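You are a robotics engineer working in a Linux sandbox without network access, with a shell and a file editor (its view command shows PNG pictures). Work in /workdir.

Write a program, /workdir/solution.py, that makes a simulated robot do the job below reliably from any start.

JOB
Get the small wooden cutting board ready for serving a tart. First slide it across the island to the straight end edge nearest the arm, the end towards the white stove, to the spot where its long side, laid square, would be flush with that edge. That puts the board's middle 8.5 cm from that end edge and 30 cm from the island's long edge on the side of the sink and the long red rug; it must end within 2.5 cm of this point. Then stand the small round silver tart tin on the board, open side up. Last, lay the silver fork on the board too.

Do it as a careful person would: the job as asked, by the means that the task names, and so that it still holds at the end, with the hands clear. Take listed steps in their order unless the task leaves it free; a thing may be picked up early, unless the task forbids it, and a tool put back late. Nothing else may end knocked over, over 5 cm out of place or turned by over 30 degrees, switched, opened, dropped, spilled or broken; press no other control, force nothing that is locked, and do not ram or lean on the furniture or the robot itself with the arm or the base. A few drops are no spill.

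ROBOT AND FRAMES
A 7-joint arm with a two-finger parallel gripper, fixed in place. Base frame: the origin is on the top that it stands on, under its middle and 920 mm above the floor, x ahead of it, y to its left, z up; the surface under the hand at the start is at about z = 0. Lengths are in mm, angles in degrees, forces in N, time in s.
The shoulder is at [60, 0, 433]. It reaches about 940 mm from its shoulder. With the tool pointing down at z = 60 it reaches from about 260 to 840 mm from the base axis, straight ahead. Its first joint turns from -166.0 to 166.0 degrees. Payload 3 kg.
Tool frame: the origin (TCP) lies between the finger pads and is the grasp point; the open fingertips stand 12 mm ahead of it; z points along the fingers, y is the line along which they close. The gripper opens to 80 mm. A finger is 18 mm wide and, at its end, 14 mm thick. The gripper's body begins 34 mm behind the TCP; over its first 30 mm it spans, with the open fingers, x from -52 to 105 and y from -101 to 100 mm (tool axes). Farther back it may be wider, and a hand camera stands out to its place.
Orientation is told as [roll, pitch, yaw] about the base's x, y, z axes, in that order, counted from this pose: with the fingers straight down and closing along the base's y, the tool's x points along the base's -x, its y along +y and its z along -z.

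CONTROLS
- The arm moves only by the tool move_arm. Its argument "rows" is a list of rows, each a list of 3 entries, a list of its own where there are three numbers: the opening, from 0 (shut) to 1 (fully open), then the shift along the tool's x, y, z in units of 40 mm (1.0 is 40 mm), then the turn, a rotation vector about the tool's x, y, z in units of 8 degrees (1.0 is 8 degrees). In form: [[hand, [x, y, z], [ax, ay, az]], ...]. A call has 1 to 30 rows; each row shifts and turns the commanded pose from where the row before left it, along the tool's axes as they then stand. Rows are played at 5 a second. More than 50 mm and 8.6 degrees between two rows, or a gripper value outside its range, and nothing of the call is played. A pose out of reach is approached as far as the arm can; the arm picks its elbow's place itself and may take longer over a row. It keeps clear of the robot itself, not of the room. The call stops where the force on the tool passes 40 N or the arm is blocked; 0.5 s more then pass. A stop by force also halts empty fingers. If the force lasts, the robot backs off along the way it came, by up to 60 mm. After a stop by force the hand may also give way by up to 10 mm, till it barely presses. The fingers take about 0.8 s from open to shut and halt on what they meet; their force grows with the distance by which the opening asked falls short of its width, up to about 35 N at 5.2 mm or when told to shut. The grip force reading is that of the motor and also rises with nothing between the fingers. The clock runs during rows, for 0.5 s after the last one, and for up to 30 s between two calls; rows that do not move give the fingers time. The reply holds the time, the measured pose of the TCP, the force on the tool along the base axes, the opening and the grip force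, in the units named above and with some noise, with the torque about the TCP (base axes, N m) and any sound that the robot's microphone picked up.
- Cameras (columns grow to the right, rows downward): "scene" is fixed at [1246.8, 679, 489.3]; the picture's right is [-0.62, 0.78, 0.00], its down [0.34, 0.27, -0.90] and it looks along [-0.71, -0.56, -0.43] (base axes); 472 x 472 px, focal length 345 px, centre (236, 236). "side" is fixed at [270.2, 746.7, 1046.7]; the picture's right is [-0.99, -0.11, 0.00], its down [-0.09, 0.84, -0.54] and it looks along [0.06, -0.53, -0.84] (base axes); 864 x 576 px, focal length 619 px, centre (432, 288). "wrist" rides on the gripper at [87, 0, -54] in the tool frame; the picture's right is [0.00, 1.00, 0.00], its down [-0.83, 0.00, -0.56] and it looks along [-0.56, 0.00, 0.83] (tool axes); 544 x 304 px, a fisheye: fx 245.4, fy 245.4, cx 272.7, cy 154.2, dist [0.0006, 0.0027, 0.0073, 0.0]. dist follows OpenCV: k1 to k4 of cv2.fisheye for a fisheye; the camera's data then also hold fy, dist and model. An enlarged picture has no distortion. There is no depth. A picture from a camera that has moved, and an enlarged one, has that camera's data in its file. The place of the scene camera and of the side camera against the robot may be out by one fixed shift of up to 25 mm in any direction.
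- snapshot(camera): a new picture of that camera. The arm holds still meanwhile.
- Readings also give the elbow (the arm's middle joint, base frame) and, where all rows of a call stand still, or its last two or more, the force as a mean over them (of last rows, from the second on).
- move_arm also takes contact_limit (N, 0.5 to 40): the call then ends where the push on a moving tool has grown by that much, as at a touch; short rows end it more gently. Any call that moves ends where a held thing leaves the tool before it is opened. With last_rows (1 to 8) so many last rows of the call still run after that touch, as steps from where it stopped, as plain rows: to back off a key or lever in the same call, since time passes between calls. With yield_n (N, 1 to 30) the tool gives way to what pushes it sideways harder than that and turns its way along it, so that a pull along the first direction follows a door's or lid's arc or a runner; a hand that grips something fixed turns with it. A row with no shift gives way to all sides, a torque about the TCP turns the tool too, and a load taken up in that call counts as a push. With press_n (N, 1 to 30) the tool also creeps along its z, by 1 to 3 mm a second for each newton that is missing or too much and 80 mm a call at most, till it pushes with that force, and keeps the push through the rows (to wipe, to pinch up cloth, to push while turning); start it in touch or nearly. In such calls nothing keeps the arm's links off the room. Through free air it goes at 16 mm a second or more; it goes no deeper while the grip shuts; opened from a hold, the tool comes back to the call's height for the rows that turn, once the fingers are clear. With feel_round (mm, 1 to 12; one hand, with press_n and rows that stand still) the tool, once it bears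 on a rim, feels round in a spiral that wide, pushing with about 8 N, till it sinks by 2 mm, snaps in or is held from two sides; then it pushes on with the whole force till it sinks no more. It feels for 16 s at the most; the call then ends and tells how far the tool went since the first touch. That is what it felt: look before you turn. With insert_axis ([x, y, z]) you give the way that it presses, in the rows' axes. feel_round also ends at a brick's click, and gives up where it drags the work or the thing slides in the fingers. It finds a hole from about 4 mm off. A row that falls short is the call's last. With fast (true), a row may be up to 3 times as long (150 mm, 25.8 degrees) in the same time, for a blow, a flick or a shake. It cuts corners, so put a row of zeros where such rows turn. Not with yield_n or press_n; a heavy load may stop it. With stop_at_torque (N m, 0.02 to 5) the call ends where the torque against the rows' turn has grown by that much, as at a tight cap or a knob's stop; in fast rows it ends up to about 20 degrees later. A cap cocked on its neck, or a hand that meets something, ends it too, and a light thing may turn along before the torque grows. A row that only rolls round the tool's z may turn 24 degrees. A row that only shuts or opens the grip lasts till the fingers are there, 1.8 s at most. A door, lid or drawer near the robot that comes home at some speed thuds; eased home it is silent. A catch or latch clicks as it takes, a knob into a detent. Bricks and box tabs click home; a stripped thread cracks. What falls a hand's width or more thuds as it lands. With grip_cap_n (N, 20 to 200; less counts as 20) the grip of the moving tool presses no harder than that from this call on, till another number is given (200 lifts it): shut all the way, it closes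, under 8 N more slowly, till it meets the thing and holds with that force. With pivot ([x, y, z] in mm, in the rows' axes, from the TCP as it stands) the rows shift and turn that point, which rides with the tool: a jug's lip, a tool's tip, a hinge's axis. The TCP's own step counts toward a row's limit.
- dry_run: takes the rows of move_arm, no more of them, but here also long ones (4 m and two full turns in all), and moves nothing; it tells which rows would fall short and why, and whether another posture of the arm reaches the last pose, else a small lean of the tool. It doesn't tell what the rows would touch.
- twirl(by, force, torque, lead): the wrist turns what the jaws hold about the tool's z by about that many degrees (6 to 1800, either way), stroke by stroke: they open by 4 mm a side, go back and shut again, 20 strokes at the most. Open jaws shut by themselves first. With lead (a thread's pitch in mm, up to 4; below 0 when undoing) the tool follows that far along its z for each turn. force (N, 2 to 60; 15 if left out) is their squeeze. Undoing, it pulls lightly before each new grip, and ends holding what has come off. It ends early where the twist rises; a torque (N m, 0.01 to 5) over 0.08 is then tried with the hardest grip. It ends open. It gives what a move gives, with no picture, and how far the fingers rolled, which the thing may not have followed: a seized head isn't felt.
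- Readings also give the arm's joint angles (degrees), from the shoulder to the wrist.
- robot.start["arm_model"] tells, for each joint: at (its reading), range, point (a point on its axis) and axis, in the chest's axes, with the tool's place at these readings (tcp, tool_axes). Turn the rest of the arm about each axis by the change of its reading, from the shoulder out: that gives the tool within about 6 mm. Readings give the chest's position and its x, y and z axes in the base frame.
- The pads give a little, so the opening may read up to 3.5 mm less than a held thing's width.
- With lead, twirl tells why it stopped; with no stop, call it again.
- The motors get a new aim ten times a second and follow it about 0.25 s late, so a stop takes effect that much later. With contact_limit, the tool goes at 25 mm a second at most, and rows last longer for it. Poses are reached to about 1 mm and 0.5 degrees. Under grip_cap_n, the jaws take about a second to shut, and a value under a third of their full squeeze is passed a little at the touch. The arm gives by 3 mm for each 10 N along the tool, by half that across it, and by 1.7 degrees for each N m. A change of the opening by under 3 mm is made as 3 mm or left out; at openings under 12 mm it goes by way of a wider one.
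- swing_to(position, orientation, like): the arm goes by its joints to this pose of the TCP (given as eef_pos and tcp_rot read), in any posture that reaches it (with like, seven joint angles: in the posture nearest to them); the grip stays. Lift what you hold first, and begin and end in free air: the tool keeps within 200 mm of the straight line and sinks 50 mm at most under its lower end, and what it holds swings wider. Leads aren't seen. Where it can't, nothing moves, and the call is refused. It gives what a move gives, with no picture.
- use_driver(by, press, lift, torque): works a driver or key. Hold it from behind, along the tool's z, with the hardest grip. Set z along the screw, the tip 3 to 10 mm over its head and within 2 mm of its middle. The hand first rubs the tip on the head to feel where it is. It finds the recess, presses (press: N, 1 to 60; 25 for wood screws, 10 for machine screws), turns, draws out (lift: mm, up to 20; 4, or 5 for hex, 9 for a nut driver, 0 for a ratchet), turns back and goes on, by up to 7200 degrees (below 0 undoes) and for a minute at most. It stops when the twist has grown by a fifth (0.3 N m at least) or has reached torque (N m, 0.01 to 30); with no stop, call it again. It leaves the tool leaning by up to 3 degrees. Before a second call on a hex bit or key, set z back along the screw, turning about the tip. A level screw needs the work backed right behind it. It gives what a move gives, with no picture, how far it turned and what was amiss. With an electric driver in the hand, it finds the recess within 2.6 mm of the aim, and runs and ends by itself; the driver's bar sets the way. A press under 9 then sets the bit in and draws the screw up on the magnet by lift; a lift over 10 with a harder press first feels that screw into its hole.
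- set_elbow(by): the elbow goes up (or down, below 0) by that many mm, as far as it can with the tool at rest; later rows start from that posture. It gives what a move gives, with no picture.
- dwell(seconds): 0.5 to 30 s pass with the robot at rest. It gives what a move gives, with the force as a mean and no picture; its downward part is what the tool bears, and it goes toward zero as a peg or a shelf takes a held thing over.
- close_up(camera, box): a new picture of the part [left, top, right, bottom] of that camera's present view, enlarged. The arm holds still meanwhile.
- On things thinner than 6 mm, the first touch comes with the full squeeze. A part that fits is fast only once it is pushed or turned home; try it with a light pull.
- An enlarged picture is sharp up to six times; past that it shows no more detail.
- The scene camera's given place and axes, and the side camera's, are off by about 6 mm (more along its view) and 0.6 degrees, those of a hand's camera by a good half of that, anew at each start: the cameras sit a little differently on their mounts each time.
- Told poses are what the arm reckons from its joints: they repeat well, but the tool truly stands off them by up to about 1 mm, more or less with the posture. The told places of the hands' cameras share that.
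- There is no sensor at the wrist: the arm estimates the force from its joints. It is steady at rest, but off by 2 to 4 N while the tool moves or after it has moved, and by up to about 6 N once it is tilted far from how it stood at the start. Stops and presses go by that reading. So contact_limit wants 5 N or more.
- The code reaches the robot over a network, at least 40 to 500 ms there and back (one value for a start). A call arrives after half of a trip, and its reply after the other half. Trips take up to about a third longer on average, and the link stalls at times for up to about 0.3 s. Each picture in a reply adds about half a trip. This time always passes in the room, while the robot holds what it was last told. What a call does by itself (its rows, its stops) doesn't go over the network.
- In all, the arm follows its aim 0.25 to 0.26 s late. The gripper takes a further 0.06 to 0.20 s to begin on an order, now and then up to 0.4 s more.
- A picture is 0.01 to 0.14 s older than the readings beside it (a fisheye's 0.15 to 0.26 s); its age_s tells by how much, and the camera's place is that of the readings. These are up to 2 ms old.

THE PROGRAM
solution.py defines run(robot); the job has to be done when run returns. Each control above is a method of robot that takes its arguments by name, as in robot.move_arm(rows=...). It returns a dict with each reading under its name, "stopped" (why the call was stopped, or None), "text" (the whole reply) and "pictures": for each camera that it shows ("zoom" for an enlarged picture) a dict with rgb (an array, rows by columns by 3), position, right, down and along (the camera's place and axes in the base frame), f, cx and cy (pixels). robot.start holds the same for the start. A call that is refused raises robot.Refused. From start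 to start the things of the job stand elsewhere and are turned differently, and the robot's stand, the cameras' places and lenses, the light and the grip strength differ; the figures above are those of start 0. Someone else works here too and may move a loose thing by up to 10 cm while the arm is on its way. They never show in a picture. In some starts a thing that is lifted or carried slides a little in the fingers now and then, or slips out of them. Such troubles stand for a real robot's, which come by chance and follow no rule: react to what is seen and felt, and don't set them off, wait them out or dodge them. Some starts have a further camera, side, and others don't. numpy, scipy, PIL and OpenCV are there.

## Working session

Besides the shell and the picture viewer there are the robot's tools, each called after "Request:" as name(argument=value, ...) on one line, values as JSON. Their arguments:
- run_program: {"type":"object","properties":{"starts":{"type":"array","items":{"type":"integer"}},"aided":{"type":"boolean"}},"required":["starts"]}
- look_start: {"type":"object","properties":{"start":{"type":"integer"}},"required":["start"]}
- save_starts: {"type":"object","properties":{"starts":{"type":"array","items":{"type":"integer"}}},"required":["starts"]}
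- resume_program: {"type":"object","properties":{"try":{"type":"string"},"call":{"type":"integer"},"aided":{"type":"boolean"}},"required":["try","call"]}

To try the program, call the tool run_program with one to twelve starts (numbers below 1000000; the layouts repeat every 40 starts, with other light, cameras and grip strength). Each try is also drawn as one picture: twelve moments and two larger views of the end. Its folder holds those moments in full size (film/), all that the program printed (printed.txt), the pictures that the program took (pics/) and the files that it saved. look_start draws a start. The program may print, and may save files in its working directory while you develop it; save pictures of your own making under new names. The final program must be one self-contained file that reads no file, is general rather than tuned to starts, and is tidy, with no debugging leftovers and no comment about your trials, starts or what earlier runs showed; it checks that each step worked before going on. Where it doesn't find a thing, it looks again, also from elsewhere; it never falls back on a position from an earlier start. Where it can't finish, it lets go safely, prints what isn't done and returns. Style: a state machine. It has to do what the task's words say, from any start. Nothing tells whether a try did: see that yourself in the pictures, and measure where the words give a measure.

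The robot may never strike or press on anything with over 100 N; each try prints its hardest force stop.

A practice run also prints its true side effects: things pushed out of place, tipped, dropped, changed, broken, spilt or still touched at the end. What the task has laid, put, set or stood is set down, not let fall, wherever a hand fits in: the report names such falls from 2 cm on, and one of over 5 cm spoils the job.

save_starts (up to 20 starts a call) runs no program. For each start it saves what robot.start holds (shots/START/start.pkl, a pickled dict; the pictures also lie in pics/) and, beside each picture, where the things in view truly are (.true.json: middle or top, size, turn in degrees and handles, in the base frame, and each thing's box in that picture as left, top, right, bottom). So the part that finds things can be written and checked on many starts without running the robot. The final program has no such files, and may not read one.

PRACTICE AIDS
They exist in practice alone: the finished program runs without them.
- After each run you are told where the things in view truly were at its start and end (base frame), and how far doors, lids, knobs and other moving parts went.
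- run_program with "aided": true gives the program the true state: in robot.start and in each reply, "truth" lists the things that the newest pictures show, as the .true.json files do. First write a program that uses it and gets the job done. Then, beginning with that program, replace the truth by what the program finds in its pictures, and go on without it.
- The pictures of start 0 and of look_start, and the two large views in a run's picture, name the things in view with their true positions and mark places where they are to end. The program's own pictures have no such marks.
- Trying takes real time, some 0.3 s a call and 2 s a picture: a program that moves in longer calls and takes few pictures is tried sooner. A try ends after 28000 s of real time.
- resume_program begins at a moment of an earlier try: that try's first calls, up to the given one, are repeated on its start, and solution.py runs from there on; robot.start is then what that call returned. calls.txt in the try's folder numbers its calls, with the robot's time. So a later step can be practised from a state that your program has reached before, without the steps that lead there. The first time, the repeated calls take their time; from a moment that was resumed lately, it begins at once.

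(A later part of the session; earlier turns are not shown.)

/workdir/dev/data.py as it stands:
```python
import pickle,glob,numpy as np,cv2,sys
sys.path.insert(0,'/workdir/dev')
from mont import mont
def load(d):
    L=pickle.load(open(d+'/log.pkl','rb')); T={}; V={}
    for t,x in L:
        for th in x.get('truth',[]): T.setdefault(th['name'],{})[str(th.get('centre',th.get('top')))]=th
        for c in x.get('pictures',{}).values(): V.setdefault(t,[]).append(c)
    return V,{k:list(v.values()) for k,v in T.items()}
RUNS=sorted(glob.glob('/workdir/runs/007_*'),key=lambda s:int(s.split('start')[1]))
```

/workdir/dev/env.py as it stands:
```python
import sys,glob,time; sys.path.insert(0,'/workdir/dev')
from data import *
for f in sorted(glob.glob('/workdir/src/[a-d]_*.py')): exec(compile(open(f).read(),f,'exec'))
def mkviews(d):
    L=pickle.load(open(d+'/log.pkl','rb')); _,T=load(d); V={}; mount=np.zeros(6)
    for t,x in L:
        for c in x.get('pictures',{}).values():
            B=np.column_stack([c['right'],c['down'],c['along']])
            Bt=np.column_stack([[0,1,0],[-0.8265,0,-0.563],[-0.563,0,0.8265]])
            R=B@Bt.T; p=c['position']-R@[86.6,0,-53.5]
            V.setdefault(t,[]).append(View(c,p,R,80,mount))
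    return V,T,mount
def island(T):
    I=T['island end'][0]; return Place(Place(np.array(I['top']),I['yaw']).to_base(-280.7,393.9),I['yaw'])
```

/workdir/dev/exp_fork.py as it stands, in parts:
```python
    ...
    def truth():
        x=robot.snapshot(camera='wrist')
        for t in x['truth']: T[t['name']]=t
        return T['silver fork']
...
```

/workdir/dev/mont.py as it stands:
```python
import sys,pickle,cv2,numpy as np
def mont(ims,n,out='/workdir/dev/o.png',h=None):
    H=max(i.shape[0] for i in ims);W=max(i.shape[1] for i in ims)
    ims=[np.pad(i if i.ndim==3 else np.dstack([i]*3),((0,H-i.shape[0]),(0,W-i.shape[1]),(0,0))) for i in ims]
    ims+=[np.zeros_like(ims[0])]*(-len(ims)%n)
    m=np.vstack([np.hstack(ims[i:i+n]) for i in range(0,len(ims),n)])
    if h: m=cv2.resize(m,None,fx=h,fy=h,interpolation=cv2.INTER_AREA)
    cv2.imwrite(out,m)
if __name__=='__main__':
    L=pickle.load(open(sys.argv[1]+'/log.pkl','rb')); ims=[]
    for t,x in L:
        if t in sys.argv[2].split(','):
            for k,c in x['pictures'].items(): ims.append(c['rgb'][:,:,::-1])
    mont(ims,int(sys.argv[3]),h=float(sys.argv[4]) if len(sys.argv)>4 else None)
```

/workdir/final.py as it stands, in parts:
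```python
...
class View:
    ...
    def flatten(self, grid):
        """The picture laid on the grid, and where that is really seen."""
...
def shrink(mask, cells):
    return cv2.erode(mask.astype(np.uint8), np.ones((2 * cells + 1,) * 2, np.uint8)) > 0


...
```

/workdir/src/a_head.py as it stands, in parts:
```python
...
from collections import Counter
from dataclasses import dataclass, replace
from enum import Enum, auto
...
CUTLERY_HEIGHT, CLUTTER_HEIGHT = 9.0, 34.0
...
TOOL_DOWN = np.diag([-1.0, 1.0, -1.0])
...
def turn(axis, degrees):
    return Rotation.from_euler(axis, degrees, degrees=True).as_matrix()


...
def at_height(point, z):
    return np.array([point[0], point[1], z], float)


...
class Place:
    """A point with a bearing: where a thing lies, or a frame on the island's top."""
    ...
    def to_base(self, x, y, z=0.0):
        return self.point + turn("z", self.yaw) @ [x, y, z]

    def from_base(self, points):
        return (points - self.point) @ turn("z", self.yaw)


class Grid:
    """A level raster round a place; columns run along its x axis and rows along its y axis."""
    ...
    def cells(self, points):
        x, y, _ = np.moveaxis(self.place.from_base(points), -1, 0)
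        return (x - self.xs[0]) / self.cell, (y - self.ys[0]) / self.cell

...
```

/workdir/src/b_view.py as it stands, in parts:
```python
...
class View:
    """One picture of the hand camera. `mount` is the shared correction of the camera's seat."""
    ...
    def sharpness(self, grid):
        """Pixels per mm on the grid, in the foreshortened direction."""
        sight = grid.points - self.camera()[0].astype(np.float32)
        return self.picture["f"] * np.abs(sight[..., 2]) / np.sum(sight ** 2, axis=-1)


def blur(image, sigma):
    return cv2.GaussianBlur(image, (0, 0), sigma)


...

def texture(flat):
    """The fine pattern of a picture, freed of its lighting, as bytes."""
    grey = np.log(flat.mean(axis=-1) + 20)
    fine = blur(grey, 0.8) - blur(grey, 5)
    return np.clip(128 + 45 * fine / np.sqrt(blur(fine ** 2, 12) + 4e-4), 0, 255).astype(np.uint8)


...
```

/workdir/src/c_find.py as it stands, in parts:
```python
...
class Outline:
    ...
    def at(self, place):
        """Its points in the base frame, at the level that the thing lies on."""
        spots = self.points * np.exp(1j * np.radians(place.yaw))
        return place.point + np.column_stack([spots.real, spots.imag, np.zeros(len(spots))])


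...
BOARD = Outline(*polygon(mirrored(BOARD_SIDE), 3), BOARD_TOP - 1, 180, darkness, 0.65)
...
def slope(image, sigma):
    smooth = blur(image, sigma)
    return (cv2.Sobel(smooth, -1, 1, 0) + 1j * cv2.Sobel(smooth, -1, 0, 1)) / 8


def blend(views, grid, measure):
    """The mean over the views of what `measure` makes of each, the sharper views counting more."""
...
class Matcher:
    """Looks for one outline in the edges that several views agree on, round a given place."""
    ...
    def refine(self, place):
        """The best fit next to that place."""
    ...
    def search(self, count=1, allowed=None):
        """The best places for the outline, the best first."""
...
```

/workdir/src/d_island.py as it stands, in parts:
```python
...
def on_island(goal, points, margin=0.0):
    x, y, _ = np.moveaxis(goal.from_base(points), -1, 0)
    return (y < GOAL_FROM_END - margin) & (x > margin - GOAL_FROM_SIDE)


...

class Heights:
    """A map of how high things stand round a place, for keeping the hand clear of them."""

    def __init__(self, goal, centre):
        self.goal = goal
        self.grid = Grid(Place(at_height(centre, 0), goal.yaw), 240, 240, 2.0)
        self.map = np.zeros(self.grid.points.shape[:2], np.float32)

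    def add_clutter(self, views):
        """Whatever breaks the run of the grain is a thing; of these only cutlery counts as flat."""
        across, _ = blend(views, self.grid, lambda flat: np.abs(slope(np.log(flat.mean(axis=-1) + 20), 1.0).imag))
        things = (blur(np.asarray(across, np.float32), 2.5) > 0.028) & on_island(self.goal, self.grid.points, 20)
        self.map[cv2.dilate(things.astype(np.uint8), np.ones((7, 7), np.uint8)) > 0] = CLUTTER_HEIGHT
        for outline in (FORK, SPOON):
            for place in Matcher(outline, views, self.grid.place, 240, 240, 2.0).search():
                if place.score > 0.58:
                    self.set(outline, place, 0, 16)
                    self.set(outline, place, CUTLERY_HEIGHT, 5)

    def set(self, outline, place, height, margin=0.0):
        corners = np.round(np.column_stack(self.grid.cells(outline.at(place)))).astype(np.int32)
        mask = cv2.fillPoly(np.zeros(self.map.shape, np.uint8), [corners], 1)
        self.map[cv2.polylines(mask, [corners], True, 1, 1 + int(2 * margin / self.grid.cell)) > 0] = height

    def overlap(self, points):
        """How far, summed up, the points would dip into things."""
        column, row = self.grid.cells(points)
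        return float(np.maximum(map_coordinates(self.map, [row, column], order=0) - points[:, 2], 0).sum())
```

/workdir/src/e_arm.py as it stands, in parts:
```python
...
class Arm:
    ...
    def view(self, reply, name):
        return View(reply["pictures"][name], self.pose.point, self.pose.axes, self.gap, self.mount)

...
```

View /workdir/dev/o.png

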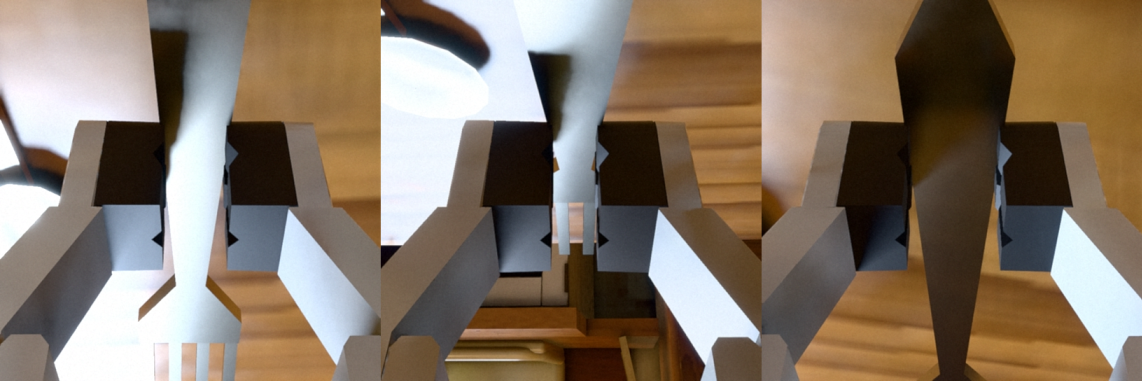

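```bash
cd /workdir; python - <<'E'
p='src/d_island.py'; s=open(p).read()
a=s.index('class Heights:')
s=s[:a]+'''class Heights:
    """A map of how high things stand on the island, for keeping the hand and its load clear of them."""

    def __init__(self, goal):
        self.goal = goal
        self.grid = Grid(Place(goal.to_base(290, -280), goal.yaw), 720, 420, 2.0)
        self.map = np.zeros(self.grid.points.shape[:2], np.float32)

    def update(self, views):
        """Whatever breaks the run of the grain is a thing: a flat one if it is slender, or else a tall one."""
        across, seen = blend(views, self.grid, lambda flat: np.abs(slope(np.log(flat.mean(axis=-1) + 20), 1.0).imag))
        seen = seen & (np.max([view.sharpness(self.grid) for view in views], axis=0) > 0.3)
        things = (blur(np.asarray(across, np.float32), 2.5) > 0.028) & on_island(self.goal, self.grid.points, 20)
        cores = cv2.erode(things.astype(np.uint8), disc(5))
        fresh = np.where(cv2.dilate(cores, disc(10)) > 0, CLUTTER_HEIGHT, CUTLERY_HEIGHT * things)
        self.map[seen] = fresh[seen]

    def marked(self, outline, place, height, margin=0.0):
        """A copy of the map that has this height within the outline, and for a margin round it."""
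        corners = np.round(np.column_stack(self.grid.cells(outline.at(place)))).astype(np.int32)
        mask = cv2.fillPoly(np.zeros(self.map.shape, np.uint8), [corners], 1)
        mask = cv2.dilate(mask, disc(round(margin / self.grid.cell)))
        marked = copy(self)
        marked.map = np.where(mask, np.float32(height), self.map)
        return marked

    def under(self, points):
        column, row = self.grid.cells(points)
        return map_coordinates(self.map, [row.ravel(), column.ravel()], order=0)

    def overlap(self, points):
        """A cost for how far the points would dip into things."""
        return float(np.maximum(self.under(points) - points[:, 2], 0).sum()) / 5
'''
open(p,'w').write(s)
p='src/b_view.py'; s=open(p).read()
s=s.replace('''def texture(flat):''','''def disc(cells):
    return cv2.getStructuringElement(cv2.MORPH_ELLIPSE, (2 * cells + 1,) * 2)


def texture(flat):''')
open(p,'w').write(s)
p='src/a_head.py'; s=open(p).read()
s=s.replace('from dataclasses','from copy import copy\nfrom dataclasses')
open(p,'w').write(s)
E
cat > dev/env2.py <<'E'
import sys,glob,time,pickle; sys.path.insert(0,'/workdir/dev')
from mont import mont
for f in sorted(glob.glob('/workdir/src/[a-g]_*.py')): exec(compile(open(f).read(),f,'exec'))
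def loadrun(d):
    L,m,g=pickle.load(open(d+'/log.pkl','rb')); V={}; last=L[0][2]
    for i,(n,k,x) in enumerate(L):
        if 'eef_pos' in x: last=x
        for c in (x.get('pictures') or {}).values():
            if n in('snapshot','close_up'): V[i]=View(c,np.array(last['eef_pos'],float),turn('xyz',last['tcp_rot'])@TOOL_DOWN,last['finger_gap'],m); V[i].truth={t['name']:t for t in x.get('truth',[])}; V[i].kind=n
    return L,V,Place(*g)
def mosaic(views,grid):
    f,_=blend(views,grid,lambda f:np.moveaxis(f,-1,0)); return np.moveaxis(f,0,-1)[...,::-1].clip(0,255).astype('u1').copy()
E
cat > dev/t_h.py <<'E'
from env import *
M=pickle.load(open('mounts.pkl','rb')); ims=[]
for d in RUNS:
    V,T,m=mkviews(d); m[:]=M[d][2]; I=island(T); t=time.time()
    H=Heights(I); H.update(V['ring2']); H.update(V['tart tin'][:1]); H.update(V['silver fork'][:1])
    f,_=blend(V['ring2'],H.grid,lambda f:np.moveaxis(f,-1,0)); f=np.moveaxis(f,0,-1)[...,::-1].clip(0,255).astype('u1').copy()
    f[H.map>5,0]=255; f[H.map>20,1]=0; ims.append(f[::-1][20:320,240:700])
print(time.time()-t); mont(ims,4)
E
cd dev; python t_h.py; cat > t_low.py <<'E'
from env2 import *
for d,idx in (('008_start0',(74,97)),('008_start3',(52,))):
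    L,V,G=loadrun('/workdir/runs/'+d)
    for i in idx:
        B=V[i].truth['bread board']; P=Place(at_height(B['centre'],0),B['yaw'])
        M=Matcher(BOARD,[V[i]],P,260,220,2.); print(d,i,'here %.2f'%M.refine(P).score,[(round(p.score,2),P.from_base(p.point)[:2].round().tolist(),round(p.yaw-P.yaw)) for p in M.search(3)])
E
python t_low.py
```

```text
0.430450439453125
008_start0 74 here 0.27 [(np.float64(0.27), [2.0, 2.0], -1), (np.float64(0.2), [-42.0, 47.0], 91), (np.float64(0.2), [5.0, 48.0], 90)]
008_start0 97 here 0.18 [(np.float64(0.19), [120.0, -1.0], 0), (np.float64(0.19), [90.0, -1.0], 0), (np.float64(0.18), [-34.0, -3.0], 1)]
008_start3 52 here 0.19 [(np.float64(0.21), [-147.0, 209.0], 128), (np.float64(0.19), [-0.0, 1.0], 0), (np.float64(0.17), [-84.0, 203.0], 38)]
```

View /workdir/dev/o.png

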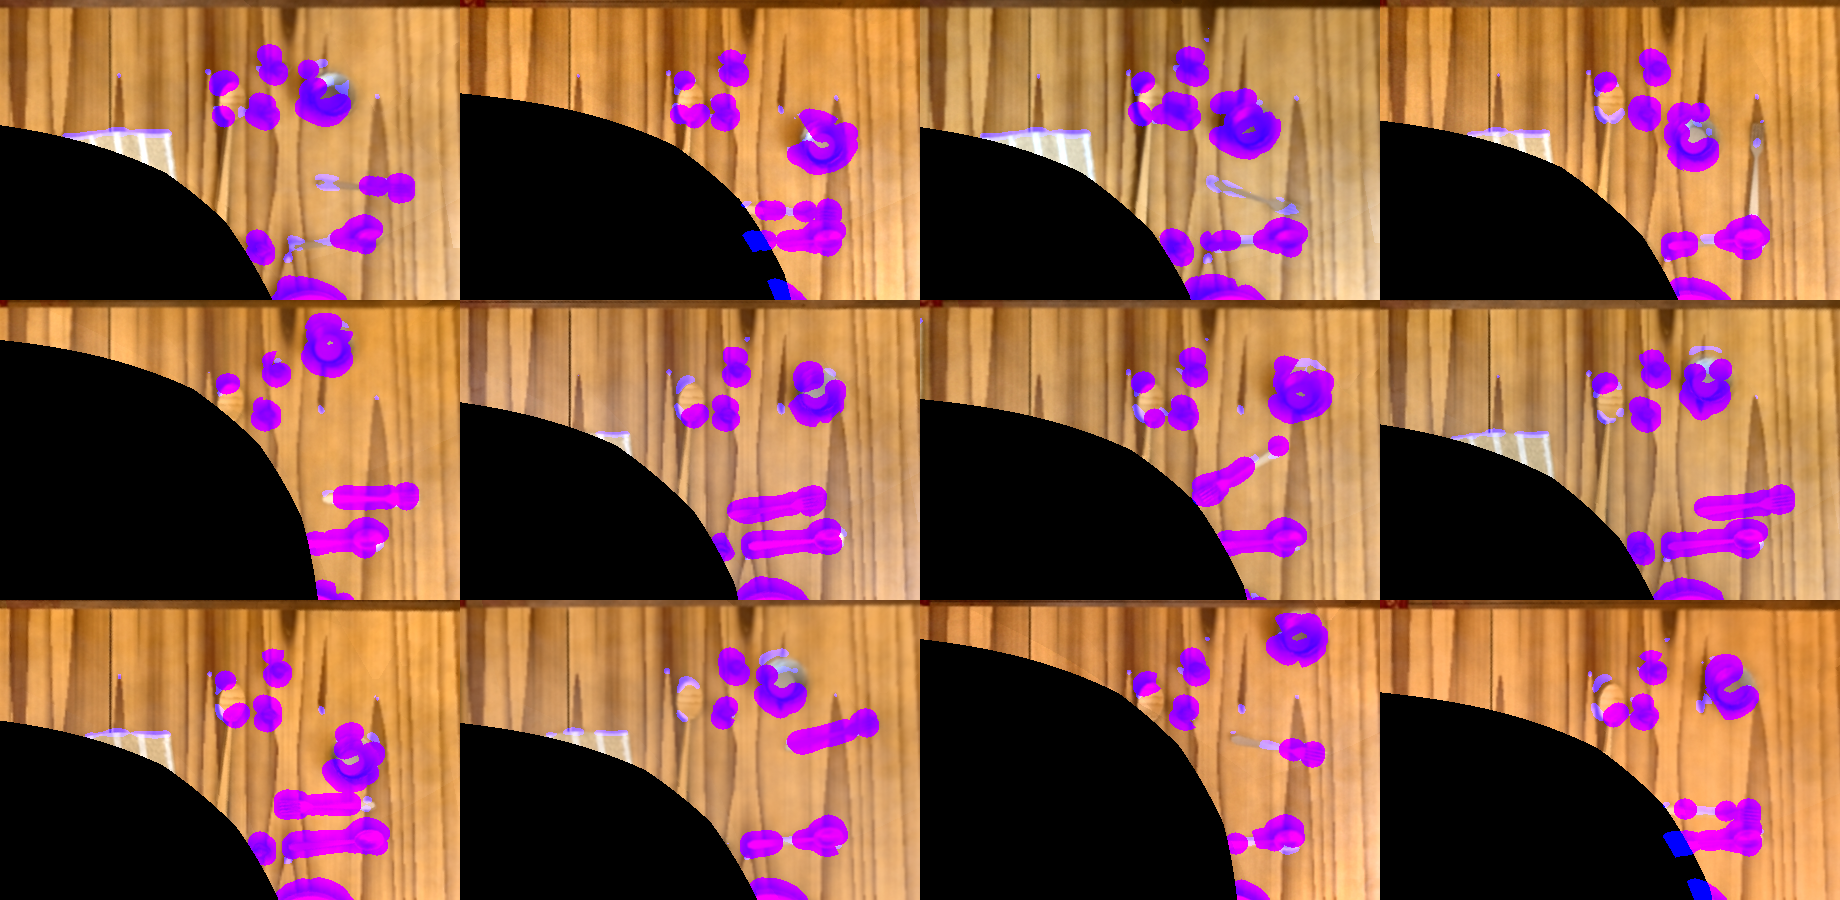

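```bash
cd /workdir/dev; cat > t_low.py <<'E'
from env2 import *
ims=[]
def mottle(flat):
    grey=np.log(flat.mean(axis=-1)+20); fine=blur(grey,1.2)-blur(grey,5)
    return fine/np.sqrt(blur(fine**2,8)+1e-6)
def match(a,b,P,off=(0,0)):
    g=Grid(Place(P.to_base(0,0,22),P.yaw),120,75,1.); g2=Grid(Place(P.to_base(*off,22),P.yaw),120,75,1.)
    (fa,sa),(fb,sb)=a.flatten(g2),b.flatten(g); m=shrink(sa&sb&(b.sharpness(g)>.8),4)
    A,B=mottle(fa),mottle(fb)
    if off==(0,0): ims.append(np.hstack([fa[...,::-1],fb[...,::-1]*m[...,None],np.dstack([128+50*A]*3),np.dstack([128+50*B*m]*3)]).clip(0,255).astype('u1'))
    best=max((np.corrcoef(np.roll(A,s,(0,1))[m],B[m])[0,1],s) for s in product(range(-6,7),repeat=2))
    return round(best[0],2),best[1],int(m.sum())
for d,idx in (('008_start0',((15,18),(26,31),(50,74),(80,97))),('008_start3',((16,19),(27,52)))):
    L,V,G=loadrun('/workdir/runs/'+d); print(sorted(V))
    for r,i in idx:
        i=min(V,key=lambda k:abs(k-i)); B=V[i].truth['bread board']; P=Place(at_height(B['centre'],0),B['yaw'])
        print(d,r,i,match(V[r],V[i],P),[match(V[r],V[i],P,o)[0] for o in ((30,0),(60,0),(0,30),(20,20),(-40,-20))])
mont(ims,1)
E
python t_low.py
```

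```text
[3, 5, 7, 9, 11, 13, 15, 18, 26, 28, 31, 39, 42, 50, 52, 54, 56, 58, 60, 62, 63, 66, 74, 80, 82, 83, 86, 87, 90, 97, 102, 104, 105, 107, 108]
008_start0 15 18 (np.float64(0.94), (1, -1), 31358) [np.float64(0.04), np.float64(0.03), np.float64(0.04), np.float64(0.1), np.float64(0.05)]
008_start0 26 31 (np.float64(0.94), (0, -1), 28790) [np.float64(0.05), np.float64(0.05), np.float64(0.02), np.float64(0.09), np.float64(0.08)]
008_start0 50 74 (np.float64(0.79), (1, 0), 17436) [np.float64(0.06), np.float64(0.08), np.float64(0.07), np.float64(0.07), np.float64(0.06)]
008_start0 80 97 (np.float64(0.62), (-2, 0), 13596) [np.float64(0.15), np.float64(0.09), np.float64(0.08), np.float64(0.11), np.float64(0.11)]
[3, 5, 8, 10, 12, 14, 16, 19, 27, 29, 31, 33, 35, 37, 40, 41, 44, 52, 58, 60, 61, 63, 64, 67, 74, 75, 78, 87, 89, 90, 92, 93, 96, 105, 107, 108, 110, 111, 114, 122, 123, 126, 134, 135, 138, 145, 146, 149, 151, 152, 155, 157, 158, 161, 163, 164, 167, 169, 170, 173, 175, 176, 179, 181, 182, 185, 187, 188, 191, 193, 194, 197, 199, 200, 203, 205, 206, 209, 211, 212, 215, 217, 218, 221, 223, 224, 227, 229, 230, 233, 235, 236, 239, 241, 242, 245, 247, 248]
008_start3 16 19 (np.float64(0.91), (1, 0), 29314) [np.float64(0.06), np.float64(0.05), np.float64(0.03), np.float64(0.1), np.float64(0.04)]
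008_start3 27 52 (np.float64(0.84), (1, 0), 21812) [np.float64(0.06), np.float64(0.07), np.float64(0.04), np.float64(0.07), np.float64(0.03)]
```

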